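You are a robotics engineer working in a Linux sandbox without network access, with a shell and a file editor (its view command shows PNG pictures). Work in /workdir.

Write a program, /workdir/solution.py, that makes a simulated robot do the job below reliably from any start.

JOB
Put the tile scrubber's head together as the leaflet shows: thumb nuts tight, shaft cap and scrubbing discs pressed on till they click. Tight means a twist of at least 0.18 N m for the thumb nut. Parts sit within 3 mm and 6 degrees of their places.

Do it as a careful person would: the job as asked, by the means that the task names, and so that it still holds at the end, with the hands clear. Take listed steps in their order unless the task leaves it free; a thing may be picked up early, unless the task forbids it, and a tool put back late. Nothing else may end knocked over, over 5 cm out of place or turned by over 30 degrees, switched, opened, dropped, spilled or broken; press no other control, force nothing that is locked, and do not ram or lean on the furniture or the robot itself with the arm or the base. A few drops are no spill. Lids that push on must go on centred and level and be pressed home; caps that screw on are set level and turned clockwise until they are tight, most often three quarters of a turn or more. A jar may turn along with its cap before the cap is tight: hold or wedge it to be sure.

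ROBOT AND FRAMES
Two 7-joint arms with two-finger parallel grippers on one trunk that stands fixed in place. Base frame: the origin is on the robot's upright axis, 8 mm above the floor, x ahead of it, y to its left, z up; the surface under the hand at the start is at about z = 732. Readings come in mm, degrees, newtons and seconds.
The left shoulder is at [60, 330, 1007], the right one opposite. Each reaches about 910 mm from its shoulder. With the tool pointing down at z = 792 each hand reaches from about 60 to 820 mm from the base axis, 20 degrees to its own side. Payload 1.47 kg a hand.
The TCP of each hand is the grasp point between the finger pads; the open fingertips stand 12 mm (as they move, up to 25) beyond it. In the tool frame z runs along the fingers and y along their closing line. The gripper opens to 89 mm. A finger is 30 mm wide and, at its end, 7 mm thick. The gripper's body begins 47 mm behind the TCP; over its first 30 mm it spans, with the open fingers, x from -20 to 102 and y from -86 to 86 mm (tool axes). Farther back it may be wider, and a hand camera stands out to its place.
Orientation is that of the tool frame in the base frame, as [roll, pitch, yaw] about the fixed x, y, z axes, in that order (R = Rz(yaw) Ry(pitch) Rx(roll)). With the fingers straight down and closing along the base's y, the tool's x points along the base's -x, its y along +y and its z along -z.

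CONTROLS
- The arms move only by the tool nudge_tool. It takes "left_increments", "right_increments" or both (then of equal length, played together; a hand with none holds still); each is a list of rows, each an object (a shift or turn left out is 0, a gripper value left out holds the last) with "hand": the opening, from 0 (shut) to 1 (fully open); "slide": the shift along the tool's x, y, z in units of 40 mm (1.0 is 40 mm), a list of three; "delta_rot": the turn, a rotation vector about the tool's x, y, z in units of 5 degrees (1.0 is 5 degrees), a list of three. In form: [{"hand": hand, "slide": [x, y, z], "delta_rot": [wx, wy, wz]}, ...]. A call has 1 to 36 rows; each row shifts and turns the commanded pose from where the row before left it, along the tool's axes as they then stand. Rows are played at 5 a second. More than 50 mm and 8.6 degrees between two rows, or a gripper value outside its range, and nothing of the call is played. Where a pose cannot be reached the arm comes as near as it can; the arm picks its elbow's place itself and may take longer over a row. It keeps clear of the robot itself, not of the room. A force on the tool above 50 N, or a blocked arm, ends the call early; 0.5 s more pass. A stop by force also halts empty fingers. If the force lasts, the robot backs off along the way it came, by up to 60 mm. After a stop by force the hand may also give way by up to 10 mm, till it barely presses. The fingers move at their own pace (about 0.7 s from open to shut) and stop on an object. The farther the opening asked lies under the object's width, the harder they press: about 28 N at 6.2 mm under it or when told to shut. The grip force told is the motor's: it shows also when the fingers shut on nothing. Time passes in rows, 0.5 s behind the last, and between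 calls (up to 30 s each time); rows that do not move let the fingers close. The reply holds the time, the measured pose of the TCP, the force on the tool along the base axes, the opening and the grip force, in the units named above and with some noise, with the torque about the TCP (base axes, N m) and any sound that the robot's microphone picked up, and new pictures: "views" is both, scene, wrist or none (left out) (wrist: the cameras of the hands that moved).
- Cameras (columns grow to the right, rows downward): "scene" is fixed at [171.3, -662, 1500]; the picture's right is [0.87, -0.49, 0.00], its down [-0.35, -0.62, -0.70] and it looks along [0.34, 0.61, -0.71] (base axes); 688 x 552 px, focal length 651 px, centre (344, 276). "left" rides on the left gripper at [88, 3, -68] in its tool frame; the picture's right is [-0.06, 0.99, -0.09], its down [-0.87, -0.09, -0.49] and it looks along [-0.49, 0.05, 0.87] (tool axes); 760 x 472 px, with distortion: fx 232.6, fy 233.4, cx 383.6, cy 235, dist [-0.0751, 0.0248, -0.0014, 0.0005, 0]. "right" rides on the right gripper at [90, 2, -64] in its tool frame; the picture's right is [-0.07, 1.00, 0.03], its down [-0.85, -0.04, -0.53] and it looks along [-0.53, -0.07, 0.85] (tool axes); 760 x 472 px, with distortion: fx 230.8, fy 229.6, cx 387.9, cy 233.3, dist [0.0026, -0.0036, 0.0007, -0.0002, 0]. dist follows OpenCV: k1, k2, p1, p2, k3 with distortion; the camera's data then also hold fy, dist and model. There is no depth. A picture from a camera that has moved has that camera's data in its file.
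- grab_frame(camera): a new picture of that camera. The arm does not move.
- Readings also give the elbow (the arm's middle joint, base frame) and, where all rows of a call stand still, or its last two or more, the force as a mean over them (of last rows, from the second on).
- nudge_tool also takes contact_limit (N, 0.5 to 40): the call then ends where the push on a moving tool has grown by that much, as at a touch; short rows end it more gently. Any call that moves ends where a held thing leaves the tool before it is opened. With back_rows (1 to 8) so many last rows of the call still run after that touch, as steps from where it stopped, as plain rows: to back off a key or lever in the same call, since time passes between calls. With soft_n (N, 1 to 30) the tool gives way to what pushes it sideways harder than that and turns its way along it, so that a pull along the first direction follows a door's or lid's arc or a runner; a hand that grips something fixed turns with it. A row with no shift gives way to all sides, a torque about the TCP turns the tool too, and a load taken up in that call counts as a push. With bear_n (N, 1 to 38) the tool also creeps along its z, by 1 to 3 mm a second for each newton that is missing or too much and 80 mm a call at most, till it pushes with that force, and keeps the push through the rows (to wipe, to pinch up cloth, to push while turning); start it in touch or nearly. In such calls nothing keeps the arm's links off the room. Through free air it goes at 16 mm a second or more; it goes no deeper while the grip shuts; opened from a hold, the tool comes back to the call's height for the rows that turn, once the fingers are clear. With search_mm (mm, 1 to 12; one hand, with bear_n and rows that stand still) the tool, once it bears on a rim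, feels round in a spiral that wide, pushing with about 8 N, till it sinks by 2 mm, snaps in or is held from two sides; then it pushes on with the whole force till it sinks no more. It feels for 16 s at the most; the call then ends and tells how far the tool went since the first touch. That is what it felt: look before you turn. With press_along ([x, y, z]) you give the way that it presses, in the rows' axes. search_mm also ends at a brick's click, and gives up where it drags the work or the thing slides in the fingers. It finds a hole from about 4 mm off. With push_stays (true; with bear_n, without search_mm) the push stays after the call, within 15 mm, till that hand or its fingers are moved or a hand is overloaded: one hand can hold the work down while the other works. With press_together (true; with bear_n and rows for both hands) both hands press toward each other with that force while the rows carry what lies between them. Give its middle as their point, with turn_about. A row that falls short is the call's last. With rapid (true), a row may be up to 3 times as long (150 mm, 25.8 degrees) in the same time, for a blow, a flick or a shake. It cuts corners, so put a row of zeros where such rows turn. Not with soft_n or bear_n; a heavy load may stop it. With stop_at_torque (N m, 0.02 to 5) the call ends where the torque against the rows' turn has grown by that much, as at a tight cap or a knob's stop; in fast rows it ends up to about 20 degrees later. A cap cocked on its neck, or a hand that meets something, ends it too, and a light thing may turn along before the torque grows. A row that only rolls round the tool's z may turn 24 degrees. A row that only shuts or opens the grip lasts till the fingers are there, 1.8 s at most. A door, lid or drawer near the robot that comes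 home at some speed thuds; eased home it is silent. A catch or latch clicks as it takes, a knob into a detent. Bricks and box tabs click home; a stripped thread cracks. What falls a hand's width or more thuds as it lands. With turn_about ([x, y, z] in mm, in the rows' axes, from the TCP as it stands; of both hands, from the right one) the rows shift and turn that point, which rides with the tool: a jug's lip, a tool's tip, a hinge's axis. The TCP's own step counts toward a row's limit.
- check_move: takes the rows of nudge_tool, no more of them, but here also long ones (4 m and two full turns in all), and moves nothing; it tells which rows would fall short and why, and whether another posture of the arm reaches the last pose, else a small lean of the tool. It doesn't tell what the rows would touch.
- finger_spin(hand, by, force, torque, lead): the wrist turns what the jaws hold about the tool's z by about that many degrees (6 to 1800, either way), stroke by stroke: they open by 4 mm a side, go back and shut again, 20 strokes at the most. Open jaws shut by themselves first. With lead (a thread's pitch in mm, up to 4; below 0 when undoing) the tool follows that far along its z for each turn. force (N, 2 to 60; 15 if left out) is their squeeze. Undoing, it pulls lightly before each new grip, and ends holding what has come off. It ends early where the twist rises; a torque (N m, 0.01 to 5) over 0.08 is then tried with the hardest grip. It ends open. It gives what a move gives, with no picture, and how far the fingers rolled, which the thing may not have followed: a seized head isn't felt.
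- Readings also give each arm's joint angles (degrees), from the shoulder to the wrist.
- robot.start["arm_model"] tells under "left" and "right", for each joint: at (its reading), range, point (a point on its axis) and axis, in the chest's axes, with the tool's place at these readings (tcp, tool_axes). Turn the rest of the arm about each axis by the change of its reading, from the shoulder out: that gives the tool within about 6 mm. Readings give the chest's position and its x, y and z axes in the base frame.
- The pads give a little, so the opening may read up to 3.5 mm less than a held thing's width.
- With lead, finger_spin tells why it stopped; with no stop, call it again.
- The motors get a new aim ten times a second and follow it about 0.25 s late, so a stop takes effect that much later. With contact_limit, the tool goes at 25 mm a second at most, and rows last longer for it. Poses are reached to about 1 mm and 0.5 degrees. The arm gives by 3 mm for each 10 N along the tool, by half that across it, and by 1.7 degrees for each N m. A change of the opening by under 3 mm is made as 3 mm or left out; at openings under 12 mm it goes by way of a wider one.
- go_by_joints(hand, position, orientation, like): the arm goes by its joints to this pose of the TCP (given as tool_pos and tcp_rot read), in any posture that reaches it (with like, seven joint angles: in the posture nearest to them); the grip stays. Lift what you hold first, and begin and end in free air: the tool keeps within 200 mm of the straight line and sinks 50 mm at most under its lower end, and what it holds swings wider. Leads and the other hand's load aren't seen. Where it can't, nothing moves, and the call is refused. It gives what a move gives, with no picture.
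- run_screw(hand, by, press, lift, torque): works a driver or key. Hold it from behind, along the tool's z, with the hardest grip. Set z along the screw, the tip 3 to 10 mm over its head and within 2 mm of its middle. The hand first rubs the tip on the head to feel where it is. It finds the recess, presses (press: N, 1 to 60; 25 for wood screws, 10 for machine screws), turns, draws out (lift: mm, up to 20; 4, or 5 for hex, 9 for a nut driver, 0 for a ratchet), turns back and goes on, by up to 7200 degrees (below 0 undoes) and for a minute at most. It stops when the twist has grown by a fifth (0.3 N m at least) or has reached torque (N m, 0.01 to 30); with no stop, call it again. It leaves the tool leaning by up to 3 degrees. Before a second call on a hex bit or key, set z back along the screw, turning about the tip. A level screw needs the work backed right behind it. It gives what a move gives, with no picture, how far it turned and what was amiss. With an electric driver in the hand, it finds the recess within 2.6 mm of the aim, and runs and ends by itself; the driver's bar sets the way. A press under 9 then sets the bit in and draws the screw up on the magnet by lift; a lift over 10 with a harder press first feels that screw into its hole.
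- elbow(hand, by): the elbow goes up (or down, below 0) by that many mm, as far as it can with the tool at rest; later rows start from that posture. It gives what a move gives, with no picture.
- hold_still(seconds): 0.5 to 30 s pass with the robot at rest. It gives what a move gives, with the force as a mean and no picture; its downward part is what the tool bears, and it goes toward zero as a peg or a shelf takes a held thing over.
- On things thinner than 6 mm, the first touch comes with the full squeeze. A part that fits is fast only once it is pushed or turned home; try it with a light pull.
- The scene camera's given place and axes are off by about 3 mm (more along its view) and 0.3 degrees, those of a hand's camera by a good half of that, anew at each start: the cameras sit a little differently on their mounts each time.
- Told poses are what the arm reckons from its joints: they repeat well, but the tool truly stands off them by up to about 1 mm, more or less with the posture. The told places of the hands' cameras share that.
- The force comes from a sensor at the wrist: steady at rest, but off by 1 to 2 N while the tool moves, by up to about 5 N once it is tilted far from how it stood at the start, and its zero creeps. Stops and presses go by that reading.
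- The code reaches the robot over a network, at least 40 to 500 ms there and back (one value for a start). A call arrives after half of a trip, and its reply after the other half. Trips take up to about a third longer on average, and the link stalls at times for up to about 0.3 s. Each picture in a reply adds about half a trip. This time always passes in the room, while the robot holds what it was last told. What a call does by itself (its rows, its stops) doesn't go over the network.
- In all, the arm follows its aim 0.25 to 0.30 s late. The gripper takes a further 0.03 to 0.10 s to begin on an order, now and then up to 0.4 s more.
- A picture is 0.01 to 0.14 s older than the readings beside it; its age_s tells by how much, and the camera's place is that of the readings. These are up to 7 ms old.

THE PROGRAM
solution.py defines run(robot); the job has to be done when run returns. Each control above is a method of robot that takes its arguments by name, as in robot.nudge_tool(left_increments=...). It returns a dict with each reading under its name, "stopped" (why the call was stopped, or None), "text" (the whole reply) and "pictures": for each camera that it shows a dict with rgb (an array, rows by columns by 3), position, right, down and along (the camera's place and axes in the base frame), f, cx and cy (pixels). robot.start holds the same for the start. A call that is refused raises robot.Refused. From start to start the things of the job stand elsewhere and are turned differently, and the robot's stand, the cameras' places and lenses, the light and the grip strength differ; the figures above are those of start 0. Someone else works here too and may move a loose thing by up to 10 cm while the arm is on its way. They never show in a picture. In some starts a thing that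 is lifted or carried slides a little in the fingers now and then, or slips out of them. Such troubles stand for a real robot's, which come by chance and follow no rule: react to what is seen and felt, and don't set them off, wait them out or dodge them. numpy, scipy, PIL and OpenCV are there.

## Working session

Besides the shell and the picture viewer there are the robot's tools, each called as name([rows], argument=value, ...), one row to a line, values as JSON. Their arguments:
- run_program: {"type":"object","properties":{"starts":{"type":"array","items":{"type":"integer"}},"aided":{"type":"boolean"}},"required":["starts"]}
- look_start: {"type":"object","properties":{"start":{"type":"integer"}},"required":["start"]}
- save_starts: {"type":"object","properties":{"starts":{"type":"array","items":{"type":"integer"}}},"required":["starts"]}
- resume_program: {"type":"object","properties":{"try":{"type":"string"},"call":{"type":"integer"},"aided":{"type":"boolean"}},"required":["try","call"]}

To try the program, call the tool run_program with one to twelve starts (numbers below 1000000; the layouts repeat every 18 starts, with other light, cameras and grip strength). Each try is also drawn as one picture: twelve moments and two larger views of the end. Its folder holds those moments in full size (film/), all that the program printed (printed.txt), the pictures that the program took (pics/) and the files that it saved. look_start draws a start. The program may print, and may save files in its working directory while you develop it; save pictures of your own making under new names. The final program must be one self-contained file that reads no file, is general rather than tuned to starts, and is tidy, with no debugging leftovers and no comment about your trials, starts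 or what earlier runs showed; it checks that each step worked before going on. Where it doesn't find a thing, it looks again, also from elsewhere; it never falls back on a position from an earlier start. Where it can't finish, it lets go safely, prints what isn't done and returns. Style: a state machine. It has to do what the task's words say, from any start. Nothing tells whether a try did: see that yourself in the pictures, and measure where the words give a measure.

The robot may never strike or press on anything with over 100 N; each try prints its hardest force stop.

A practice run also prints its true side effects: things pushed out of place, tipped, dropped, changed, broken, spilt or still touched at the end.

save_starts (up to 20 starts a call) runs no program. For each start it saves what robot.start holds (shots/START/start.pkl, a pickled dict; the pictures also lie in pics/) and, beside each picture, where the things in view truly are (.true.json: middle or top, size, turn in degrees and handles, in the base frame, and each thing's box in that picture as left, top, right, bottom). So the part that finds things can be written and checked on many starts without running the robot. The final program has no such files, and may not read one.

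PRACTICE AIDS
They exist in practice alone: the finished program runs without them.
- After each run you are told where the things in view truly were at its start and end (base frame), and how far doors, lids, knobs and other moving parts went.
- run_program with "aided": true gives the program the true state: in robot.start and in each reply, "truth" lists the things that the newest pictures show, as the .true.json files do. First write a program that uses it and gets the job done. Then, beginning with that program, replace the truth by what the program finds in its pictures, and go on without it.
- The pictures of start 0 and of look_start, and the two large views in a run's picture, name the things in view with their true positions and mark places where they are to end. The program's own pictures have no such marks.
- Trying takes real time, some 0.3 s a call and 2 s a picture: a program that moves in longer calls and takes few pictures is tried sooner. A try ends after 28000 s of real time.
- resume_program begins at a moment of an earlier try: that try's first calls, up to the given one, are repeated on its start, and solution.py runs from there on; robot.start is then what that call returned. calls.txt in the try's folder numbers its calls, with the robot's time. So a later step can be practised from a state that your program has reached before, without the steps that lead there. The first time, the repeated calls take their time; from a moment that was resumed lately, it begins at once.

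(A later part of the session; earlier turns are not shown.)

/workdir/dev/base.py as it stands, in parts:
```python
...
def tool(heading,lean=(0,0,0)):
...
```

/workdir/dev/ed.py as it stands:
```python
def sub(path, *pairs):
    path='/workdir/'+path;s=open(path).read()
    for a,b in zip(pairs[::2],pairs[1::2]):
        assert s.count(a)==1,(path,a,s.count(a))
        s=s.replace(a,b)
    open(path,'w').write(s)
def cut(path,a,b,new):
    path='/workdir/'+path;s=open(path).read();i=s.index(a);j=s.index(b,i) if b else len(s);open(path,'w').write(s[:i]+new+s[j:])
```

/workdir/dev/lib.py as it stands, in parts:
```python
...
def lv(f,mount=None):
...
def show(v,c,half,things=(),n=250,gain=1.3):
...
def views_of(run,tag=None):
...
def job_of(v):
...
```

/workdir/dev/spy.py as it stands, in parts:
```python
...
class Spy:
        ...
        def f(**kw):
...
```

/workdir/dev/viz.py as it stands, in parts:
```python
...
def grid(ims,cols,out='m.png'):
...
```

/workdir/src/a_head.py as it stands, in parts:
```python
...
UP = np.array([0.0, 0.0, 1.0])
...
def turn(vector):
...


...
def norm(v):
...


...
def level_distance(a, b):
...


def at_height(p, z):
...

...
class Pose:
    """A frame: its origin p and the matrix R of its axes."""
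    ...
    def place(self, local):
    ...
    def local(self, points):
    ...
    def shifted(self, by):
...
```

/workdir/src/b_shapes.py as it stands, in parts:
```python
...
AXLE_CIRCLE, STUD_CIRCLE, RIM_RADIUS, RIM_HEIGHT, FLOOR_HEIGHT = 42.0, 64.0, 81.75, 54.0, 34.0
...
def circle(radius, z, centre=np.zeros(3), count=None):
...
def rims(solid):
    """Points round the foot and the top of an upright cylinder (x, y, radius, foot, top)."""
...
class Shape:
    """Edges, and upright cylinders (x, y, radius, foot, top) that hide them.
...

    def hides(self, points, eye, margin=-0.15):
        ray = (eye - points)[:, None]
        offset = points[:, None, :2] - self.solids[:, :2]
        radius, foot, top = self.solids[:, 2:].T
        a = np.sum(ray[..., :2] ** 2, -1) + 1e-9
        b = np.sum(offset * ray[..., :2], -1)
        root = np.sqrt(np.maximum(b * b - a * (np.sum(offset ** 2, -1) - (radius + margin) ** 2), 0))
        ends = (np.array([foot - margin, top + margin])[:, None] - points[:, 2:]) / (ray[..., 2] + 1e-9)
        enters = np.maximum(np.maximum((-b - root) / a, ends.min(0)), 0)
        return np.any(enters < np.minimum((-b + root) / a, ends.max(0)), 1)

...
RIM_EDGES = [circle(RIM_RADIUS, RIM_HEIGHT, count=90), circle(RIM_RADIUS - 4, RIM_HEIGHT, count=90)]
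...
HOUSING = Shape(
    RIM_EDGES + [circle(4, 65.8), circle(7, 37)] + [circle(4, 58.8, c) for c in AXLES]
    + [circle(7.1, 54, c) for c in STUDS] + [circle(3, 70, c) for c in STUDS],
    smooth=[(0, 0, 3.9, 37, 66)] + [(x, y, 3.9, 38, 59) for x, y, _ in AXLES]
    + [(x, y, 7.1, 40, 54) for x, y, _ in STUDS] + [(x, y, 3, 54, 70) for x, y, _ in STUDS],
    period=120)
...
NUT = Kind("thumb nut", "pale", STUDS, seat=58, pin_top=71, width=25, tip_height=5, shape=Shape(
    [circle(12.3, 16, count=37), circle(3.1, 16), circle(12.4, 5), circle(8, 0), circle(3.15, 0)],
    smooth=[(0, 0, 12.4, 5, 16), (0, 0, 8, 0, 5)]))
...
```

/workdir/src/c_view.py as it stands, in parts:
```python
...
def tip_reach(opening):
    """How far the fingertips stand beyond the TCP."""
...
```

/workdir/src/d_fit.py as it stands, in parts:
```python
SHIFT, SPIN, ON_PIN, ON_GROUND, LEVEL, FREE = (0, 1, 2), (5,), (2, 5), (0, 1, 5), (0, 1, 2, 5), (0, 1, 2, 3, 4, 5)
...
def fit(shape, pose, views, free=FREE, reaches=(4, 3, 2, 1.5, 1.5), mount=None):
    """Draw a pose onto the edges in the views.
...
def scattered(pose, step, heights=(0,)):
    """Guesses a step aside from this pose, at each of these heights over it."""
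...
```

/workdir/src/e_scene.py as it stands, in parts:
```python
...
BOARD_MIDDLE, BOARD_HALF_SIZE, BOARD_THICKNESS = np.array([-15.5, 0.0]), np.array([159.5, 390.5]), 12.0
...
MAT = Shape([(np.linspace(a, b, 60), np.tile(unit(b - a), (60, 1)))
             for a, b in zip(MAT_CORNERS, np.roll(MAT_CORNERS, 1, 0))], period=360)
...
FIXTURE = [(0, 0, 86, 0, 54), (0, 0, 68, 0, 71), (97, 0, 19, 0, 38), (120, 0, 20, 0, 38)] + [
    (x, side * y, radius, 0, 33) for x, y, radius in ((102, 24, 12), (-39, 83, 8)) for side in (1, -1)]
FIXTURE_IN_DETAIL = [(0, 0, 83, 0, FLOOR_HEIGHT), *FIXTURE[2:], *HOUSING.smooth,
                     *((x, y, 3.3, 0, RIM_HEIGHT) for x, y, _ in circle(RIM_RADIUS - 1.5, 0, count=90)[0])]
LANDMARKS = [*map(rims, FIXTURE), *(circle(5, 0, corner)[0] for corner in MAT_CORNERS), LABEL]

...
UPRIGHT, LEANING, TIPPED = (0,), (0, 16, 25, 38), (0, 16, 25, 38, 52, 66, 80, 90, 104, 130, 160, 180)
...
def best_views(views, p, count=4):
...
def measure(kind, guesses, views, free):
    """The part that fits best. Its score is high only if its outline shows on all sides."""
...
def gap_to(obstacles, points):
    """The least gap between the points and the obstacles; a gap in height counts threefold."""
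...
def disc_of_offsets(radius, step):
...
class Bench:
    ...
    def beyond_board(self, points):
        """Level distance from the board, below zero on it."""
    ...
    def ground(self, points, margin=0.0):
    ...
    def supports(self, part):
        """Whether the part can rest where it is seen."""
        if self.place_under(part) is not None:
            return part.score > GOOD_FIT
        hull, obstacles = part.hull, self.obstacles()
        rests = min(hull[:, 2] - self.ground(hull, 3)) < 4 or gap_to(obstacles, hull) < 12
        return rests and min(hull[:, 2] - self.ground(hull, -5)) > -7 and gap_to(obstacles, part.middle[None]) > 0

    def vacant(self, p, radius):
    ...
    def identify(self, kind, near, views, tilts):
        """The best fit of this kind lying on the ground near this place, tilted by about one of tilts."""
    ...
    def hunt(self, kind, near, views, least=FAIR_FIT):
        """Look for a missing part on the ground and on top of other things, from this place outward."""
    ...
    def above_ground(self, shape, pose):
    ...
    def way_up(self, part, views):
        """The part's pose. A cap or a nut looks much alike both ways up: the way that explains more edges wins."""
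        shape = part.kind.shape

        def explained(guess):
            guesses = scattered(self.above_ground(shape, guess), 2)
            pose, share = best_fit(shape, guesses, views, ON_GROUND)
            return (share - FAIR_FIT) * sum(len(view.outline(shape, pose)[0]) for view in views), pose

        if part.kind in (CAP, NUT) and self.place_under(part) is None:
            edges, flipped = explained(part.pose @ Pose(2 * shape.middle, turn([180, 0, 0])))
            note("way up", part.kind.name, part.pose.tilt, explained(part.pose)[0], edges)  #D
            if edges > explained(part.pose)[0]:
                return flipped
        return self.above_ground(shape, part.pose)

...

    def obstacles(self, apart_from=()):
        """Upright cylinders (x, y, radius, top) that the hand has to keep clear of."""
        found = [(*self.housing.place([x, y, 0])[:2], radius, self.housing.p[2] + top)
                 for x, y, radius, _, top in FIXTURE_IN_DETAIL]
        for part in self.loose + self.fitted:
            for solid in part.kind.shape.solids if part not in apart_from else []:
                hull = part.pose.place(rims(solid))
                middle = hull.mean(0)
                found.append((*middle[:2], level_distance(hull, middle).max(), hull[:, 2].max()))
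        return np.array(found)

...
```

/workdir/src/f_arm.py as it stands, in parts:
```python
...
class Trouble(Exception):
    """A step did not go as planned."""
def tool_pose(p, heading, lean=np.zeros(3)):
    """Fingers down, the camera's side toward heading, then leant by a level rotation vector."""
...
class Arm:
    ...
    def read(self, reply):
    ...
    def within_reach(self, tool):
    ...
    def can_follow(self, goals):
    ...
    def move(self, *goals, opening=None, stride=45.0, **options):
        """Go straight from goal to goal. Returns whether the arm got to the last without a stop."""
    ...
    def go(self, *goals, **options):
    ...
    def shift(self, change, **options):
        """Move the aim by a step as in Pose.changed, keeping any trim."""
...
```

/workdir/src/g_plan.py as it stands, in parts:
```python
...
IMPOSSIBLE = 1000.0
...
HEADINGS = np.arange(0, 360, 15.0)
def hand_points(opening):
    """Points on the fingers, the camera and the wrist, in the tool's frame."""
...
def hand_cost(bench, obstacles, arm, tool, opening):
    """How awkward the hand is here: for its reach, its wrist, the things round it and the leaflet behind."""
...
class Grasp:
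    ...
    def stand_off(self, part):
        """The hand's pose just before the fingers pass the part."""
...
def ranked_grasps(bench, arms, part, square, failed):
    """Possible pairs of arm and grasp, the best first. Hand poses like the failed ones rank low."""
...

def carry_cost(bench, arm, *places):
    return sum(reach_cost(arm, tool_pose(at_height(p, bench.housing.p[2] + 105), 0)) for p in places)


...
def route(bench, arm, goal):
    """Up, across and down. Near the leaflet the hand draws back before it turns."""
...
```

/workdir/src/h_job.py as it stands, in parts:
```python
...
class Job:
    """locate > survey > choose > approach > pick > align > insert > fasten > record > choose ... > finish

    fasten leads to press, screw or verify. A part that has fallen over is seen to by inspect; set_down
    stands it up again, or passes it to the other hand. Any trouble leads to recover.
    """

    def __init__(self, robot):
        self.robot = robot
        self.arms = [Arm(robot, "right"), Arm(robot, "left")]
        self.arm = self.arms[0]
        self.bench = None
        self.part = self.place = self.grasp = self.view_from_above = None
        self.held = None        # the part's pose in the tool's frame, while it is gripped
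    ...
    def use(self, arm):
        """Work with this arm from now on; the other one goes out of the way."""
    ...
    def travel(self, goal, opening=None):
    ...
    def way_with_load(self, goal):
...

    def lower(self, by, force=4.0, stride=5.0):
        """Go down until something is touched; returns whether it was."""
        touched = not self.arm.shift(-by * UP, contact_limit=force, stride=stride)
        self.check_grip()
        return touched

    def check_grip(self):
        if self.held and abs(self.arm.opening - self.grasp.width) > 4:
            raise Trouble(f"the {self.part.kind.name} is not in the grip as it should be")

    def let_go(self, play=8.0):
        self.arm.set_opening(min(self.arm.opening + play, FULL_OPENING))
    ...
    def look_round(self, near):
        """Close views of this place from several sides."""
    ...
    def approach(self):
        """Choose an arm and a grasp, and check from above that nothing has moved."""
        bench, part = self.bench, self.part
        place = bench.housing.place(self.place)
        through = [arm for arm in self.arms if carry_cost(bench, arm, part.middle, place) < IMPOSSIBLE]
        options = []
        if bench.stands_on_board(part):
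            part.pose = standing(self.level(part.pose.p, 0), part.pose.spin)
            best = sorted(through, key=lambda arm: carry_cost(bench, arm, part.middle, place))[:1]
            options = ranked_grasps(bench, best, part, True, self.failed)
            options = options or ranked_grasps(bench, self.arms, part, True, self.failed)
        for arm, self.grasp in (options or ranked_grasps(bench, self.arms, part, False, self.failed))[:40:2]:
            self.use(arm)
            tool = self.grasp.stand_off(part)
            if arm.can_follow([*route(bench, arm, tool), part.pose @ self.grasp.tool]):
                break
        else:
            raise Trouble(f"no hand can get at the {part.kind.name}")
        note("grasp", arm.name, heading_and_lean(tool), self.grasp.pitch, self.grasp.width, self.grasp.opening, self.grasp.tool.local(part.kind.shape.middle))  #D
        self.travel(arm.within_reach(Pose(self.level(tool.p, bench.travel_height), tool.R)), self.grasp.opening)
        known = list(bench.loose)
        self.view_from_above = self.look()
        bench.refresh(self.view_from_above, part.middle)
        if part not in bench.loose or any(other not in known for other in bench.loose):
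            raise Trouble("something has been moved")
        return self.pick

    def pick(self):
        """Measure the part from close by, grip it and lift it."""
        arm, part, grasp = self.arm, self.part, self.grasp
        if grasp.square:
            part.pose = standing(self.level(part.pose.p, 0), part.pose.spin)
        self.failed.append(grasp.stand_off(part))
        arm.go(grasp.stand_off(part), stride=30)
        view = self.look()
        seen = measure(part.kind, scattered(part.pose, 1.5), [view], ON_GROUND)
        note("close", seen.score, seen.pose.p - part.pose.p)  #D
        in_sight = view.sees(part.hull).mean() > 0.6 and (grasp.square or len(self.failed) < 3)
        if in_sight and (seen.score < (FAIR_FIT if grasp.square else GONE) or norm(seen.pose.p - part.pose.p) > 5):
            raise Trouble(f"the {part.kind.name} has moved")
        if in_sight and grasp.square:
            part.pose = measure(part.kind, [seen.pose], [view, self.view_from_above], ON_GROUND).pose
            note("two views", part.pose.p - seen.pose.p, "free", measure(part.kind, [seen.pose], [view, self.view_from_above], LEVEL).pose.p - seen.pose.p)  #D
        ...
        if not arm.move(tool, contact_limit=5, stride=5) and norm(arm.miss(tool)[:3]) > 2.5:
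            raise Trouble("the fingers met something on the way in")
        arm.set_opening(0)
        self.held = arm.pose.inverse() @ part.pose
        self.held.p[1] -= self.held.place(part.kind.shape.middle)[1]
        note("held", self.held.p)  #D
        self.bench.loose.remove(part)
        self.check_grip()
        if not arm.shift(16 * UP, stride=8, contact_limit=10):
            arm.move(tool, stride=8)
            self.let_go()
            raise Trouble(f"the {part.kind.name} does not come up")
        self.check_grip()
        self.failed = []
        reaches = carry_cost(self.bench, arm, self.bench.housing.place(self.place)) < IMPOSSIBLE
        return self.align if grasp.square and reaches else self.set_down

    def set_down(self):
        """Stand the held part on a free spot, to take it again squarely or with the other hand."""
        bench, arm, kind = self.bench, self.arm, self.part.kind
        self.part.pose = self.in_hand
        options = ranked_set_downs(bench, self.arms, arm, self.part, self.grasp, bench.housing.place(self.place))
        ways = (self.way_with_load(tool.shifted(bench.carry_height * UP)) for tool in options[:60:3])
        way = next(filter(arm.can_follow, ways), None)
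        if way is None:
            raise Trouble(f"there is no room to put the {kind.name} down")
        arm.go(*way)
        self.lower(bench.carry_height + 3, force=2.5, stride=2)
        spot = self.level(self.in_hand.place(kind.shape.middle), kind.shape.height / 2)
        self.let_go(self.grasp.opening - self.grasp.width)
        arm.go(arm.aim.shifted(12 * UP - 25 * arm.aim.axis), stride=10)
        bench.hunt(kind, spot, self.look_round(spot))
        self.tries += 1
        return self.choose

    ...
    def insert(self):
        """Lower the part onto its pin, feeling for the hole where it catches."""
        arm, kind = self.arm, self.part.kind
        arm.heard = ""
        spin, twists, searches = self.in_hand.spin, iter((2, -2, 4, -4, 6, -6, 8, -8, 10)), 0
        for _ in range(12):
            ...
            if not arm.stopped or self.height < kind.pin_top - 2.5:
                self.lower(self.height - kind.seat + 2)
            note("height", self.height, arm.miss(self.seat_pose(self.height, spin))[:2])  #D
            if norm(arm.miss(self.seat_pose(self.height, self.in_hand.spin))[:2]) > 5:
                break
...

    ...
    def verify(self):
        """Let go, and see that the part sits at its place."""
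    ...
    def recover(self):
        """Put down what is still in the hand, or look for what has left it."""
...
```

View /workdir/m.png

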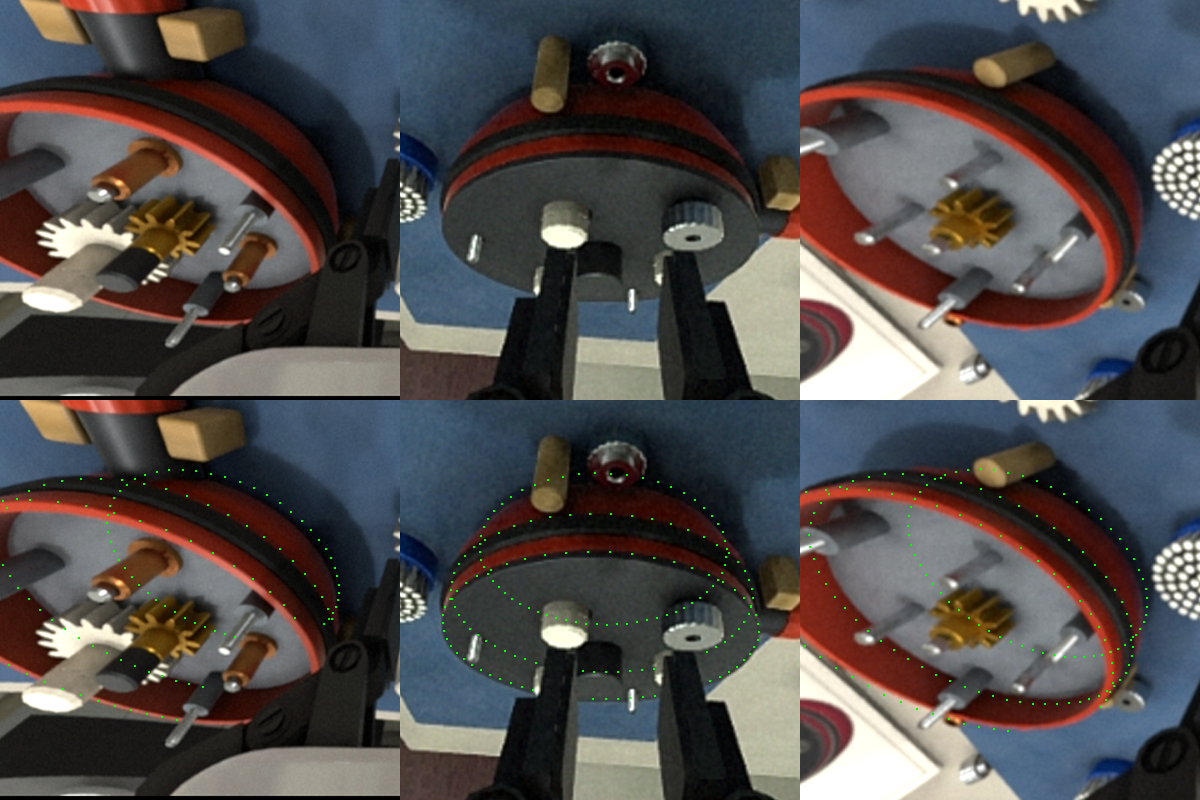

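```bash
cd /workdir && g(){ grep "^#\|^[0-9]* t" runs/$1/log.txt | grep -B$3 -A$4 "$2" | sed -e 's/ |J.*//' -e 's/nudge_ //' -e "s/,\?'stops so far': '[^']*'//" -e 's/the force on the tool changed by as much[^}]*}/touch}/' | grep -v STATE | cut -c1-190; echo; }; g 022_start114 "TROUBLE the cover" 10 0; grep -A40 "TROUBLE the cover" runs/022_start114/log.txt | grep "SEATED\|hunted" | cut -c1-150;  g 022_start119 "does not come up" 11 0; grep calib runs/022_start120/log.txt;  g 022_start117 "TROUBLE the shaft" 9 0;  grep -h "calib" runs/02[02]*/log.txt | awk -F']' '{print $2}' | awk '{print $2}' | sort | head -8 | tr '\n' ' '; echo; grep -h "screwed" runs/02[02]*/log.txt | awk '{print $4}' | sort -n | tr '\n' ' '; echo; grep -h "SEATED cover" runs/02[02]*/log.txt | awk '{print $4}' | sort -n | tr '\n' ' '
```

```text
# searched 52.1 [2.55 0.06]
249 t360.1 r n=1 contact_limit=4.0 P[550.6,6.1,827.1] R[180.0,-0.4,-4.9] F[7.0,-7.0,6.5] Tz0.22 w24.8 
# height 52.1 [2.65 0.06]
250 t361.9 r n=1 P[550.4,6.0,827.5] R[180.0,-0.3,-4.9] F[-0.4,0.0,-0.2] Tz-0.03 w32.4 
251 t363.1 r n=2 P[543.8,12.0,847.7] R[-179.7,0.1,-4.9] F[-0.2,0.1,0.1] Tz-0.02 w32.4 
252 t364.2 r n=1 P[543.8,12.0,847.6] R[-179.7,0.1,-4.9] F[-0.2,0.2,-0.1] Tz-0.03 w70.4 
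# housing 0.24 [-1.37  0.2   0.  ] 0.14
# SEATED cover 0.33 0.23 0
# TROUBLE the cover is not seen at its place

# hunted 4 (0.54, 0, array([-2., -0., 64.])) (0.15, 0, array([-245.,    2.,   11.])) (0.1, 0, array([215.,  -1.,  11.])) (0.08, 0, array([228., -77., 
# SEATED cover 0.53 -0.93 0
353 t530.4 l n=12 P[590.1,120.5,896.4] R[180.0,0.0,0.2] F[0.8,0.7,0.3] Tz0.01 w41.2 
355 t532.4 l n=4 P[590.0,121.7,803.3] R[180.0,0.1,0.2] F[0.7,0.6,0.6] Tz0.01 w41.2 
# close 0.65 [0.32 0.04 0.  ]
# two views [0.24 0.02 0.  ] free [0.54 0.01 0.36]
357 t534.9 l n=4 contact_limit=5 P[590.3,120.4,784.3] R[-180.0,-0.1,-0.3] F[0.4,0.4,0.5] Tz0.01 w41.2 
358 t536.2 l n=1 P[590.4,120.5,784.2] R[-180.0,-0.1,-0.3] F[0.4,0.8,0.2] Tz0.0 w25.6 
# held [-0.72  0.   30.05]
359 t537.7 l n=2 contact_limit=10 P[590.5,121.0,799.9] R[-180.0,-0.1,-0.3] F[0.7,0.6,0.2] Tz0.01 w0.0 {'stopped': 'stopped in row 2 (left hand): the held thing left the tool; the commanded p
360 t539.0 l n=3 P[590.8,121.3,793.8] R[-180.0,-0.1,-0.3] F[-5.7,3.2,18.0] Tz0.01 w0.0 
361 t540.9 l n=1 P[590.7,121.7,795.1] R[-180.0,0.0,-0.2] F[0.2,1.2,2.8] Tz0.01 w7.6 
# TROUBLE the thumb nut does not come up

# calib right [492.39 -89.7  754.2 ] -4.25 0.68 [ 0.88 -1.12  3.64  0.02  0.09 -0.05]
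# calib left [488.5  -91.14 740.12] -6.39 0.21 [-0.32 -1.67 -0.6  -0.   -0.02  0.01]
# calib right [492.41 -89.74 754.73] -4.17 0.68 [ 0.79 -0.78  3.21  0.    0.13 -0.12]
# calib left [491.97 -89.65 754.79] -4.17 0.68 [ 1.19 -1.02 -0.67 -0.06 -0.05  0.07]
# grasp costs [8.57 8.61 8.7 ]
72 t175.6 l n=2 P[369.0,-21.5,935.7] R[180.0,0.2,92.7] F[-0.4,0.1,0.1] Tz0.0 w59.5 
73 t178.2 go_by_ l  P[349.8,430.6,1009.6] R[-179.9,0.1,90.1] F[-0.1,-0.1,-0.2] Tz0.0 w59.5 
# grasp left (np.float64(-0.19480030992842537), array([-1.24, 18.4 ,  0.  ])) -20 16.0 28.0 [10.83  0.   21.23]
75 t182.1 l n=14 P[297.0,25.3,894.9] R[178.8,18.5,-0.7] F[0.3,0.3,-0.3] Tz0.01 w27.5 
77 t184.3 l n=4 P[297.4,26.0,792.1] R[178.8,18.6,-0.6] F[-0.3,0.3,0.0] Tz0.01 w27.5 
# close 0.18 [2.32 0.28 0.  ]
# TROUBLE the shaft cap has moved

0.21 0.6 0.62 0.63 0.63 0.63 0.63 0.63 
-2.16 -0.41 -0.4 -0.32 -0.31 -0.29 -0.23 -0.23 -0.19 -0.15 -0.07 -0.05 -0.02 0.03 0.05 0.05 0.05 0.05 0.05 0.06 0.06 0.11 0.13 0.14 0.15 0.15 0.16 0.18 0.2 0.21 0.22 0.23 0.23 0.23 0.24 0.24 0.26 0.26 0.26 0.26 0.27 0.27 0.28 0.3 0.33 0.35 0.35 0.35 0.36 0.36 0.36 0.38 0.38 0.4 0.46 0.66 0.67 0.77 1.04 1.04 1.04 1.43 1.73 1.79 2.09 
0.33 0.36 0.4 0.44 0.44 0.45 0.45 0.47 0.47 0.48 0.49 0.5 0.5 0.5 0.51 0.51 0.51 0.52 0.53 0.54 0.54 0.55 0.55 0.56 
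```

```bash
cd /workdir && python3 - <<'P'
exec(open('dev/ed.py').read())
sub('src/b_shapes.py',
"    def hides(self, points, eye, margin=-0.15):",
"""    def contains(self, p):
        radius, foot, top = self.solids[:, 2:].T
        return np.any((level_distance(p, self.solids) < radius) & (foot < p[2]) & (p[2] < top))

    def hides(self, points, eye, margin=-0.15):""")
sub('src/e_scene.py',
"""FIXTURE_IN_DETAIL = [(0, 0, 83, 0, FLOOR_HEIGHT), *FIXTURE[2:], *HOUSING.smooth,
                     *((x, y, 3.3, 0, RIM_HEIGHT) for x, y, _ in circle(RIM_RADIUS - 1.5, 0, count=90)[0])]
""",
"""BOWL = [(0, 0, 68, -12, 8), (0, 0, 75, 8, 17), (0, 0, 83, 17, FLOOR_HEIGHT)] + [
    (x, y, 3.3, FLOOR_HEIGHT, RIM_HEIGHT) for x, y, _ in circle(RIM_RADIUS - 1.5, 0, count=90)[0]]
FIXTURE_IN_DETAIL = [*BOWL, *FIXTURE[2:], *HOUSING.smooth]
""",
"""        hull, obstacles = part.hull, self.obstacles()
        rests = min(hull[:, 2] - self.ground(hull, 3)) < 4 or gap_to(obstacles, hull) < 12
        return rests and min(hull[:, 2] - self.ground(hull, -5)) > -7 and gap_to(obstacles, part.middle[None]) > 0
""",
"""        hull, others = part.hull, Shape(RIM_EDGES, rough=self.solids())
        rests = min(hull[:, 2] - self.ground(hull, 3)) < 4 or gap_to(self.obstacles(), hull) < 12
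        return rests and min(hull[:, 2] - self.ground(hull, -5)) > -7 and not others.contains(part.middle)
""")
cut('src/e_scene.py',"    def obstacles(self, apart_from=()):",None,
'''    def solids(self, apart_from=()):
        """Upright cylinders (x, y, radius, foot, top) round the housing and the parts, in the base frame."""
        level = self.housing.p[2]
        found = [(*self.housing.place([x, y, 0])[:2], radius, level + foot, level + top)
                 for x, y, radius, foot, top in FIXTURE_IN_DETAIL]
        for part in self.loose + self.fitted:
            for solid in part.kind.shape.solids if part not in apart_from else []:
                hull = part.pose.place(rims(solid))
                middle = hull.mean(0)
                foot = min(hull[:, 2].min(), level + FLOOR_HEIGHT)
                found.append((*middle[:2], level_distance(hull, middle).max(), foot, hull[:, 2].max()))
        return np.array(found)

    def obstacles(self, apart_from=()):
        """The same as (x, y, radius, top), for a hand that comes from above."""
        return np.delete(self.solids(apart_from), 3, axis=1)

    def blockers(self):
        """The housing and what is fitted to it, as a shape in the base frame."""
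        return Shape(RIM_EDGES, rough=self.solids(apart_from=self.loose))
''')
sub('src/h_job.py',
'''    def lower(self, by, force=4.0, stride=5.0):
        """Go down until something is touched; returns whether it was."""
        touched = not self.arm.shift(-by * UP, contact_limit=force, stride=stride)
        self.check_grip()
        return touched

    def check_grip(self):
        if self.held and abs(self.arm.opening - self.grasp.width) > 4:
''',
'''    def lower(self, by, force=4.0, stride=5.0):
        """Go down by so much, or until something is touched."""
        self.arm.shift(-by * UP, contact_limit=force, stride=stride)

    @property
    def slipped(self):
        return abs(self.arm.opening - self.grasp.width) > 4

    def check_grip(self):
        if self.slipped:
''',
"""        if not arm.shift(16 * UP, stride=8, contact_limit=10):
            arm.move(tool, stride=8)
            self.let_go()
            raise Trouble(f"the {part.kind.name} does not come up")
        self.check_grip()
""",
"""        comes_up = arm.shift(16 * UP, stride=8, contact_limit=10)
        self.check_grip()
        if not comes_up:
            arm.move(tool, stride=8)
            self.let_go()
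            raise Trouble(f"the {part.kind.name} does not come up")
""",
"""        ways = (self.way_with_load(tool.shifted(bench.carry_height * UP)) for tool in options[:60:3])
""",
"""        hover = bench.carry_height + 20 * self.slipped
        ways = (self.way_with_load(tool.shifted(hover * UP)) for tool in options[:60:3])
""",
"        self.lower(bench.carry_height + 3, force=2.5, stride=2)\n",
"        self.lower(hover + 3, force=2.5, stride=2)\n",
"        self.let_go(self.grasp.opening - self.grasp.width)\n",
"        self.let_go(max(self.grasp.opening - arm.opening, 6))\n",
"""                self.lower(self.height - kind.seat + 2)
""",
"""                self.lower(self.height - kind.seat + 2)
            self.check_grip()
""")
P
cat > dev/t3.py <<'P'
exec(open('dev/lib.py').read())
def note(*a): print(*a)
fs=[f for f in views_of('022_start116','inspect') if int(f[-8:-4])>400]
for k in (0,4,8,16):
    V=[lv(f) for f in fs[k:k+4]];j=job_of(V[0]);p=j.part;b=j.bench;b.loose.remove(p)
    for v in V: v.blockers=b.blockers()
    for tilts in (TIPPED,(180,),UPRIGHT):
        q=b.identify(p.kind,p.middle,V,tilts);print(tilts[-1],b.housing.local(q.middle),round(q.pose.tilt),round(q.score,2),end=' | ')
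    P=Pose(at_height(p.middle,b.housing.p[2]+16),turn([180,0,0]));q=measure(NUT,scattered(P,2),best_views(V,p.middle),ON_GROUND);print(b.housing.local(q.middle),round(q.score,2))
P
python3 dev/t3.py
```

```text
180 [-3.86 87.71  3.84] 15 0.52 | 180 [-3.85 89.08  7.39] 171 0.45 | 0 [-3.25 90.3   8.  ] 0 0.34 | [-3.69 89.95  8.  ] 0.43
180 [-4.82 86.76  5.29] 16 0.5 | 180 [-4.27 88.17  7.6 ] 170 0.46 | 0 [-2.92 88.51  8.  ] 0 0.35 | [-4.1  89.07  8.  ] 0.46
180 [-5.77 84.47  4.91] 17 0.55 | 180 [-5.91 85.77  8.79] 167 0.47 | 0 [-4.07 86.21  8.  ] 0 0.34 | [-6.01 86.43  8.  ] 0.51
180 [-5.34 84.36  4.69] 18 0.57 | 180 [-5.3  85.77  7.72] 167 0.47 | 0 [-4.21 86.37  8.  ] 0 0.37 | [-5.1 86.9  8. ] 0.45
```

```bash
cd /workdir && python3 - <<'P'
exec(open('dev/ed.py').read())
sub('src/e_scene.py',
"""            edges, flipped = explained(part.pose @ Pose(2 * shape.middle, turn([180, 0, 0])))
""",
"""            over = self.above_ground(shape, part.pose @ Pose(2 * shape.middle, turn([180, 0, 0])))
            edges, flipped = explained(fit(shape, over, views)[0] if part.pose.tilt > 7 else over)
""")
sub('src/g_plan.py',
"def carry_cost(bench, arm, *places):",
'''def way_out(bench, part):
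    """The level shift that gives a hemmed-in part the most room, if there is one worth making."""
    obstacles, underside = bench.obstacles(apart_from=[part]), part.hull[:, 2].min()
    walls, rise = obstacles[obstacles[:, 3] > underside + 5], underside - bench.housing.p[2]
    radius = level_distance(part.hull, part.middle).max()
    shifts = disc_of_offsets(45, 3)
    paths = part.middle + np.linspace(0, 1, 10)[:, None, None] * shifts
    room = np.min(level_distance(paths[..., None, :], walls) - walls[:, 2], -1, initial=radius + 22)
    if rise < -BOARD_THICKNESS / 2:
        room = np.minimum(room, bench.beyond_board(paths))
    elif rise < FLOOR_HEIGHT - 5:
        room = np.minimum(room, -bench.beyond_board(paths))
    else:
        room = np.minimum(room, RIM_RADIUS - level_distance(paths, bench.housing.p))
    gains = np.where(room.min(0) > np.minimum(room[0], radius) - 1, room[-1] - room[0] - norm(shifts) / 15, 0)
    return shifts[np.argmax(gains)] if gains.max() > 2 else None


def ranked_drags(bench, arms, part, failed):
    """Arms, each with a first and a last pose in which its shut fingertips bear on the part's top."""
    shift, hull = way_out(bench, part), part.hull
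    if shift is None:
        return []
    obstacles, options = bench.obstacles(apart_from=[part]), []
    crown = at_height(hull[hull[:, 2] > hull[:, 2].max() - 4].mean(0), hull[:, 2].max())
    for heading, x, y, arm in itertools.product(HEADINGS, range(-21, 22, 3), range(-9, 10, 3), arms):
        hand = tool_pose(np.zeros(3), heading)
        first = hand.shifted(crown - hand.place([x, y, tip_reach(0)]))
        cost = (x / 8) ** 2 + (y / 4) ** 2 + 3 * sum(level_distance(first.p, pose.p) < 4 for pose in failed)
        cost += hand_cost(bench, obstacles, arm, first, 0)
        if cost < IMPOSSIBLE:
            options.append((cost + hand_cost(bench, obstacles, arm, first.shifted(shift), 0), arm, first))
    note("drag costs", np.sort([o[0] for o in options])[:3], shift)  #D
    return [(arm, first, first.shifted(shift)) for cost, arm, first in sorted(options, key=lambda o: o[0])
            if cost < IMPOSSIBLE]


def carry_cost(bench, arm, *places):''')
sub('src/h_job.py',
"""        for arm, self.grasp in (options or ranked_grasps(bench, self.arms, part, False, self.failed))[:40:2]:
""",
"""        if not options and len(self.failed) % 2 and way_out(bench, part) is not None:
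            return self.drag
        for arm, self.grasp in (options or ranked_grasps(bench, self.arms, part, False, self.failed))[:40:2]:
""",
"""            raise Trouble(f"no hand can get at the {part.kind.name}")
""",
"""            return self.drag
""",
"""    def pick(self):
""",
'''    def drag(self):
        """Draw a part that the fingers can't get round into the open, under a light push on its top."""
        bench, part = self.bench, self.part
        for arm, first, last in ranked_drags(bench, self.arms, part, self.failed)[:20]:
            self.use(arm)
            if arm.can_follow([*route(bench, arm, first), last]):
                break
        else:
            self.failed = []
            raise Trouble(f"no hand can get at the {part.kind.name}")
        self.failed.append(first)
        self.travel(arm.within_reach(Pose(self.level(first.p, bench.travel_height), first.R)), opening=0)
        arm.go(first.shifted(8 * UP), contact_limit=8, stride=5)
        self.lower(13, force=3, stride=2)
        arm.move(arm.aim.shifted(last.p - first.p), stride=3, bear_n=4, soft_n=8)
        arm.aim = arm.pose
        arm.shift(15 * UP, stride=8)
        bench.loose.remove(part)
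        spot = part.middle + last.p - first.p
        bench.hunt(part.kind, spot, self.look_round(spot))
        if bench.vacant(part.middle, 0):
            self.failed = []
        self.tries += 1
        return self.choose

    def pick(self):
''',
"        arm.go(grasp.stand_off(part), stride=30)\n",
"        arm.go(grasp.stand_off(part), contact_limit=10, stride=10)\n",
"""    fasten leads to press, screw or verify. A part that has fallen over is seen to by inspect; set_down
    stands it up again, or passes it to the other hand. Any trouble leads to recover.
""",
"""    fasten leads to press, screw or verify. A part that has fallen over is measured by inspect; drag gets it
    out of a corner; set_down stands it up again, or passes it to the other hand. Any trouble leads to recover.
""")
P
ls runs/022_start116/s04[0-4]*; dev/mk $(ls runs/022_start116/s04*_inspect.pkl | head -1)
```

```text
runs/022_start116/s0403_choose.pkl
runs/022_start116/s0403_inspect.pkl
runs/022_start116/s0412_approach.pkl
runs/022_start116/s0416_pick.pkl
runs/022_start116/s0420_recover.pkl
runs/022_start116/s0422_retrieve.pkl
runs/022_start116/s0430_choose.pkl
runs/022_start116/s0430_inspect.pkl
runs/022_start116/s0439_approach.pkl
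runs/022_start116/s0443_pick.pkl
runs/022_start116/s0447_recover.pkl
runs/022_start116/s0449_retrieve.pkl
1775 solution.py
```

resume_program(try="022_start116", call=403)

```text
start 116: the program ran to its end; ended at 1847 s after 455 calls; force stops 0; side effects: none; picture: runs/023_start116/film.png
truly, at the start (base frame, mm): brass pinion middle [462.0, 203.0, 760.0], turned 157.0 degrees; gear cover middle [649.0, -257.0, 761.0], turned 83.0 degrees; bronze bush middle [719.0, 168.0, 760.0], turned 99.0 degrees; nylon gear middle [464.0, -315.0, 766.0], turned 173.0 degrees; bronze bush middle [543.0, 259.0, 760.0], turned -100.0 degrees; nylon gear middle [567.0, -98.0, 766.0], turned 64.0 degrees; bronze bush middle [512.0, 134.0, 760.0], turned 158.0 degrees; nylon gear middle [681.0, -101.0, 766.0], turned 130.0 degrees; shaft cap middle [416.0, -132.0, 745.0], turned -31.0 degrees; thumb nut middle [764.0, 273.0, 750.0], turned 75.0 degrees; scrubbing disc middle [622.0, 271.0, 765.0], turned 35.0 degrees; thumb nut middle [577.0, 138.0, 757.0], turned 74.0 degrees; scrubbing disc middle [558.0, 413.0, 765.0], turned -30.0 degrees; thumb nut middle [437.0, 394.0, 757.0], turned 36.0 degrees; scrubbing disc middle [494.0, 11.0, 765.0], turned -95.0 degrees; scrubber housing middle [648.0, 38.0, 785.0], turned -87.0 degrees
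truly, at the end (base frame, mm): gear cover middle [620.0, 36.0, 815.0], turned 154.0 degrees; nylon gear middle [661.0, 38.0, 803.0], turned 72.0 degrees; thumb nut middle [555.0, 31.0, 815.0], turned 156.0 degrees; scrubbing disc middle [600.0, -2.0, 825.0], turned -44.0 degrees; thumb nut middle [654.0, -18.0, 815.0], turned 114.0 degrees; scrubbing disc middle [596.0, 70.0, 825.0], turned -131.0 degrees; thumb nut middle [648.0, 93.0, 815.0], turned 100.0 degrees; scrubbing disc middle [661.0, 38.0, 825.0], turned 33.0 degrees
pick: the thumb nut is not in the grip as it should be
set_down: the left arm was stopped: stopped in row 4 (left hand): the held thing left the tool; the commanded pose is now the measured one
set_down: the left arm was stopped: stopped in row 6 (left hand): the held thing left the tool; the commanded pose is now the measured one
pick: the fingers met something on the way in
drag: no hand can get at the thumb nut
pick: the fingers met something on the way in
drag: no hand can get at the thumb nut
pick: the fingers met something on the way in
drag: no hand can get at the thumb nut
```

```bash
cd /workdir && dev/lg 023_start116 8 100 150 | grep -v "STATE [cra]\|w60\.\|w59\.\|way up" | head -60
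```

```text
# inspected [-3.97 88.77  9.9 ] 170.66 0.52
# grasp costs [36.06 36.63 36.65]
# grasp left (np.float64(98.68701526520526), array([-19.12,  -2.92,   0.  ])) 170 16.0 28.0 [-10.04  -0.    31.12]
12 t784.4 l n=4 P[604.7,147.1,889.5] R[179.8,19.2,98.8] F[-0.5,-1.2,-0.8] Tz0.02 w28.4 
# STATE pick
14 t788.9 l n=10 cl=10 P[605.6,147.8,795.8] R[179.8,19.2,98.8] F[-0.3,-0.9,-0.8] Tz0.02 w28.4 
# close 0.43 [-0.34  2.35  0.  ]
16 t790.5 l n=3 cl=5 P[605.0,143.9,786.1] R[179.8,19.2,98.8] F[-0.2,-1.1,-0.5] Tz0.01 w28.4 
17 t791.5 l n=1 P[605.4,144.0,787.1] R[179.8,19.3,98.3] F[-1.4,-0.3,2.2] Tz0.0 w0.0 
# held [-10.53   0.02  24.4 ]
# TROUBLE the thumb nut is not in the grip as it should be
18 t792.5 l n=1 P[605.5,144.2,786.6] R[-179.7,19.2,98.5] F[-0.4,-0.6,1.0] Tz0.01 w12.1 
19 t793.7 l n=3 P[604.6,144.8,889.6] R[-179.8,19.2,98.6] F[-0.5,-1.2,-0.9] Tz0.02 w12.1 
# hunted 7 (0.15, 0, array([-222.,   81.,   -4.])) (0.13, 0, array([-221.,  169.,   -4.])) (0.12, 0, array([-221.,  144.,   -4.])) (0.09, 0, array([-2
# FOUND 5 + 10 missing [] odd [('thumb nut', 58, 0.54), ('thumb nut', 177, 0.54)]
# PART thumb nut [-4.87 89.    8.6 ] 177.16 to [-64.   0.   0.]
# STATE inspect
# inspected [-5.23 89.04  8.52] 177.54 0.51
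# STATE drag
# drag costs [7.74 7.74 7.9 ] [ 0. 30.  0.]
39 t822.1 l n=23 P[607.2,140.0,890.2] R[-90.0] F[-0.3,-0.4,0.0] Tz-0.02 w0.0 
40 t826.5 l n=19 cl=8 P[606.7,140.2,798.9] R[-89.9] F[-0.9,-0.9,-0.2] Tz-0.01 w0.0 
41 t828.5 l n=7 cl=3 P[607.1,139.8,789.7] R[-89.9] F[-0.5,-0.9,-0.2] Tz-0.01 w0.0 { row 7: touch}
42 t831.1 l n=10 bear_n=4 soft_n=8 P[607.5,170.5,778.0] R[-89.9] F[-0.9,-0.4,-0.1] Tz-0.02 w0.0 
43 t832.9 l n=2 P[607.2,170.2,792.5] R[-89.9] F[-0.7,-0.7,-0.2] Tz-0.01 w0.0 
44 t834.1 l n=3 P[606.6,170.3,888.7] R[-89.9] F[-0.5,-0.6,-0.7] Tz-0.02 w0.0 
# hunted 8 (0.16, 0, array([-221.,  152.,   -4.])) (0.12, 0, array([-223.,   79.,   -4.])) (0.12, 0, array([-221.,  150.,   -4.])) (0.1, 0, array([-22
# PART thumb nut [-5.16 89.45  8.43] 177.97 to [-64.   0.   0.]
# STATE inspect
# inspected [-4.7  88.84 10.53] 167.27 0.5
# grasp costs [41.41 42.35 43.3 ]
# grasp left (np.float64(92.01073872648904), array([-12.17,  -3.72,   0.  ])) 180 16.0 22.0 [-11.    0.   28.7]
64 t886.3 l n=3 P[605.0,144.4,890.0] R[176.7,12.2,91.6] F[-0.1,-0.9,-0.8] Tz-0.01 w21.9 
# STATE pick
66 t890.8 l n=10 cl=10 P[604.9,144.6,797.1] R[176.9,12.1,91.6] F[-0.6,-1.1,-0.7] Tz0.01 w21.9 
# close 0.37 [0.75 1.3  0.  ]
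68 t892.2 l n=3 cl=5 P[605.9,141.8,786.1] R[176.9,12.2,91.6] F[-0.6,-1.0,-0.7] Tz0.01 w21.9 
69 t893.2 l n=1 P[605.8,141.9,786.1] R[176.9,12.1,91.6] F[-0.5,-1.2,-0.4] Tz0.01 w14.8 
# held [-11.17  -0.04  20.84]
70 t894.5 l n=2 cl=10 P[605.6,143.0,801.0] R[177.0,11.9,91.6] F[-2.2,1.3,-2.9] Tz-0.03 w14.5 
# STATE set_down
# set down costs [34.85 34.89 34.9 ]
72 t896.7 l n=36 P[605.8,142.6,851.1] R[176.6,12.3,91.6] F[-0.8,-0.5,-1.0] Tz0.01 w0.0 { row 4: the held thing left the tool; the commanded pose is no
# TROUBLE the left arm was stopped: stopped in row 4: the held thing left the tool; the commanded pose is now the measured one
73 t897.7 l n=1 P[605.8,142.7,851.0] R[176.7,12.3,91.6] F[-0.5,-1.1,-0.6] Tz0.01 w12.1 
74 t898.6 l n=1 P[605.2,142.6,888.9] R[176.7,12.3,91.6] F[-0.9,-1.0,-1.6] Tz0.02 w12.1 
# hunted 0
# FOUND 5 + 10 missing [] odd [('thumb nut', 58, 0.54)]
# PART thumb nut [-2.14 90.5   8.  ] 0.0 to [-64.   0.   0.]
# grasp costs [1010. 1010. 1010.]
# grasp costs [1010. 1010. 1010.]
# grasp costs [10.91 11.11 11.49]
# grasp left (np.float64(89.99999999999999), array([-20.,   0.,   0.])) -20 24.8 36.8 [-10.14  -0.    25.55]
85 t936.8 l n=3 P[608.5,149.8,890.7] R[179.5,20.1,89.8] F[-0.6,-0.8,-1.9] Tz0.01 w36.7 
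# STATE pick
87 t941.4 l n=10 cl=10 P[609.7,152.5,796.9] R[-179.8,20.0,90.1] F[-0.3,-1.4,-0.6] Tz-0.01 w36.7 
# close 0.44 [ 0.08 -2.82  0.  ]
89 t943.0 l n=4 cl=5 P[610.4,145.7,778.5] R[-179.8,20.0,90.1] F[-0.4,-1.1,-0.9] Tz0.0 w36.7 
90 t944.0 l n=1 P[610.4,145.8,778.7] R[-179.9,20.0,90.1] F[-0.4,-1.0,-0.9] Tz0.01 w25.2 
# held [-7.96  0.01 33.7 ]
```

```bash
cd /workdir && dev/lg 023_start116 91 300 150 | grep -B1 "^# \(PART\|inspected\|grasp [lr]\|close\|held\|TROUBLE\|drag\)" | grep -v "STATE\|^--\|way up" | sed -e 's/np.float64(\(-\?[0-9]*\)[.0-9]*)/\1/' -e 's/array//' | head -60
```

```text
93 t947.5 l n=34 P[600.9,147.8,849.8] R[176.1,16.6,76.4] F[-0.8,-1.1,-0.8] Tz0.01 w0.0 { row 6: the held thing left the tool; the commanded pose is no
# TROUBLE the left arm was stopped: stopped in row 6: the held thing left the tool; the commanded pose is now the measured one
# PART thumb nut [-12.29 117.5    8.81] 176.15 to [-64.   0.   0.]
# inspected [-12.24 117.61   8.19] 179.11 0.64
134 t1027.6 go_by_ l  P[349.4,429.3,1010.4] R[90.0] F[-1.0,-0.6,0.2] Tz-0.02 w59.7 
# grasp left (80, ([-0.82,  0.37,  0.  ])) 180 24.8 36.8 [-0.   0.  19.2]
138 t1036.1 l n=10 cl=10 P[598.2,153.6,799.6] R[80.8] F[-1.1,-0.7,-0.2] Tz-0.01 w36.4 
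# close 0.65 [0.1  0.24 0.  ]
141 t1038.9 l n=1 P[598.5,153.7,776.6] R[80.8] F[-1.0,-1.1,-0.3] Tz-0.01 w24.8 
# held [-0.39 -0.01 10.66]
# PART thumb nut [-124.68  117.13   12.49] 87.07 to [ 32.   -55.43   0.  ]
# inspected [-124.85  117.37   12.51] 86.43 0.45
# grasp costs [5.34 5.39 5.41]
# grasp left (44, ([-11.46,  11.77,   0.  ])) 70 24.8 36.8 [-2.35 -0.   20.56]
170 t1113.5 l n=9 cl=10 P[496.3,155.0,806.2] R[-179.8,16.6,44.3] F[-0.8,-1.1,-1.1] Tz-0.02 w37.2 
# close 0.48 [-0.51 -0.38  0.  ]
173 t1116.5 l n=1 P[491.0,150.0,781.1] R[179.8,16.3,44.2] F[-0.9,-0.8,-1.0] Tz-0.02 w24.8 
# held [-9.32 -0.   22.87]
# PART thumb nut [-125.34  119.05    8.  ] 0.0 to [ 32.   -55.43   0.  ]
190 t1139.7 go_by_ l  P[349.4,430.0,1009.9] R[90.3] F[-1.3,-0.8,-0.8] Tz-0.01 w60.0 
# grasp right (0, ([0., 0., 0.])) 0.0 25 41 [ 0.   0.  21.7]
194 t1149.3 r n=10 cl=10 P[483.8,146.7,795.9] R[0.0] F[0.3,0.2,0.6] Tz0.0 w40.5 
# close 0.61 [ 0.59 -0.24  0.  ]
197 t1152.1 r n=1 P[484.9,145.9,777.8] R[0.0] F[0.3,0.0,1.0] Tz0.0 w25.7 
# held [ 0.95 -0.   28.82]
# PART thumb nut [157.51 230.63   1.61] 57.78 to [-64.   0.   0.]
# inspected [157.79 229.37   0.2 ] 59.93 0.52
228 t1341.8 go_by_ l  P[349.5,429.7,1009.9] R[89.8] F[-1.6,-0.8,-0.6] Tz-0.02 w60.0 
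# grasp left (5, ([  3.02, -29.92,  -0.  ])) 90 24.8 36.8 [-6.5  0.  16.7]
232 t1351.5 l n=10 cl=10 P[747.5,272.0,792.5] R[180.0,-30.1,5.7] F[-2.2,-0.2,-0.5] Tz-0.02 w36.7 
# close 0.6 [-0.03  0.18  0.  ]
234 t1353.3 l n=6 cl=5 P[754.8,273.0,778.3] R[180.0,-30.1,5.8] F[-3.4,-0.3,0.8] Tz0.01 w37.2 { row 5: touch}
# TROUBLE the fingers met something on the way in
# PART thumb nut [157.79 229.37   0.2 ] 59.93 to [-64.   0.   0.]
# inspected [158.05 229.53   0.19] 59.61 0.48
# drag costs [1011.39 1011.65 1011.81] [27.  0.  0.]
# TROUBLE no hand can get at the thumb nut
# PART thumb nut [158.05 229.53   0.19] 59.61 to [-64.   0.   0.]
# inspected [157.84 229.51   0.19] 59.7 0.51
# grasp costs [12.59 12.9  13.15]
# grasp left (5, ([  3.  , -30.15,  -0.  ])) 90 24.8 36.8 [-6.5 -0.  16.7]
257 t1397.3 l n=10 cl=10 P[746.6,271.3,792.6] R[180.0,-30.3,5.6] F[-2.7,-0.5,-0.5] Tz-0.01 w36.7 
# close 0.61 [-0.27  0.25  0.  ]
259 t1399.1 l n=6 cl=5 P[754.5,273.5,778.2] R[-179.9,-30.3,5.6] F[-3.1,0.0,-0.1] Tz-0.05 w36.7 { row 5: touch}
# TROUBLE the fingers met something on the way in
# PART thumb nut [157.84 229.51   0.19] 59.7 to [-64.   0.   0.]
# inspected [157.97 229.29   0.19] 59.84 0.52
# drag costs [1011.38 1011.64 1011.79] [27.  0.  0.]
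# TROUBLE no hand can get at the thumb nut
# PART thumb nut [158.82 230.71   0.48] 57.11 to [-64.   0.   0.]
# inspected [158.13 229.28   0.18] 59.7 0.5
299 t1465.0 go_by_ l  P[349.9,430.3,1010.0] R[89.9] F[-1.7,-0.7,-0.7] Tz-0.02 w60.0 
# grasp left (6, ([  3.19, -30.13,  -0.  ])) 90 24.8 36.8 [-6.5 -0.  16.7]
```

```bash
cd /workdir && grep -E "^(232|234|257|259|30[3-7]) t" runs/023_start116/log.txt | sed -e "s/{'stopped': .stopped in \(row [0-9]*\).*} |/\1 |/" -e 's/nudge_//' | cut -c1-220; cat > dev/t3.py <<'P'
exec(open('dev/lib.py').read())
v=lv('runs/023_start116/v0233.pkl');j=job_of(v);b=j.bench;t=j.part.pose@j.grasp.tool
print(t.p, b.housing.p, b.board.p)
H=t.place(hand_points(36.8));L=b.board.local(H);k=np.argsort(L[:,2])[:20:2];print(np.c_[L[k],b.beyond_board(H[k])])
viz.grid([show(v,j.part.middle,70,[(NUT.shape,j.part.pose),(MAT,b.board)],450),v.rgb],2)
P
python3 dev/t3.py
```

```text
232 t1351.5  l n=10 contact_limit=10 P[747.5,272.0,792.5] R[180.0,-30.1,5.7] F[-2.2,-0.2,-0.5] Tz-0.02 w36.7  |J[-7,42,11,97,-46,14,48] T[0.04,-0.3,-0.02] g0.1 rt1038
234 t1353.3  l n=6 contact_limit=5 P[754.8,273.0,778.3] R[180.0,-30.1,5.8] F[-3.4,-0.3,0.8] Tz0.01 w37.2 row 5 |J[-6,45,10,95,-46,13,48] T[0.12,-0.36,0.01] g0.1 rt1042
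257 t1397.3  l n=10 contact_limit=10 P[746.6,271.3,792.6] R[180.0,-30.3,5.6] F[-2.7,-0.5,-0.5] Tz-0.01 w36.7  |J[-6,42,10,98,-46,13,48] T[0.09,-0.36,-0.01] g0.3 rt1088
259 t1399.1  l n=6 contact_limit=5 P[754.5,273.5,778.2] R[-179.9,-30.3,5.6] F[-3.1,0.0,-0.1] Tz-0.05 w36.7 row 5 |J[-5,45,9,95,-46,13,48] T[0.04,-0.42,-0.05] g0.2 rt1092
303 t1473.9  l n=10 contact_limit=10 P[747.8,271.0,792.1] R[179.8,-30.1,6.1] F[-2.8,-0.1,-0.1] Tz-0.04 w36.7  |J[-6,42,11,97,-46,14,48] T[0.03,-0.35,-0.04] g0.0 rt1158
305 t1475.7  l n=6 contact_limit=5 P[754.8,271.8,778.1] R[179.8,-30.0,6.2] F[-3.3,-0.6,0.6] Tz-0.01 w36.7 row 5 |J[-6,45,10,95,-46,14,48] T[0.06,-0.33,-0.01] g0.1 rt1161
306 t1476.8  l n=3 P[754.8,271.5,889.6] R[179.8,-30.0,6.2] F[-2.3,0.3,-0.7] Tz-0.05 w36.7  |J[-12,33,20,96,-36,25,37] T[0.0,-0.32,-0.05] g0.1 rt1164
307 t1481.5  l n=20 P[740.9,161.9,827.1] R[179.6,-0.1,93.1] F[-1.1,-0.7,0.7] Tz-0.02 w60.0  |J[8,58,11,52,-10,70,111] T[0.12,-0.16,-0.02] g0.4 rt1166
[761.16 273.   767.66] [618.5   35.86 749.75] [620.79  36.87 748.98]
[[151.97 210.37  -9.55   7.97]
 [152.32 203.38  -9.55   8.32]
 [158.8  203.7   -5.79  14.8 ]
 [158.45 210.69  -5.79  14.45]
 [165.28 204.03  -2.03  21.28]
 [163.08 247.77  -2.03  19.08]
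 [169.56 248.1    1.73  25.56]
 [169.21 255.09   1.73  25.21]
 [140.98 259.18   5.16  -3.02]
 [176.05 248.43   5.48  32.05]]
```

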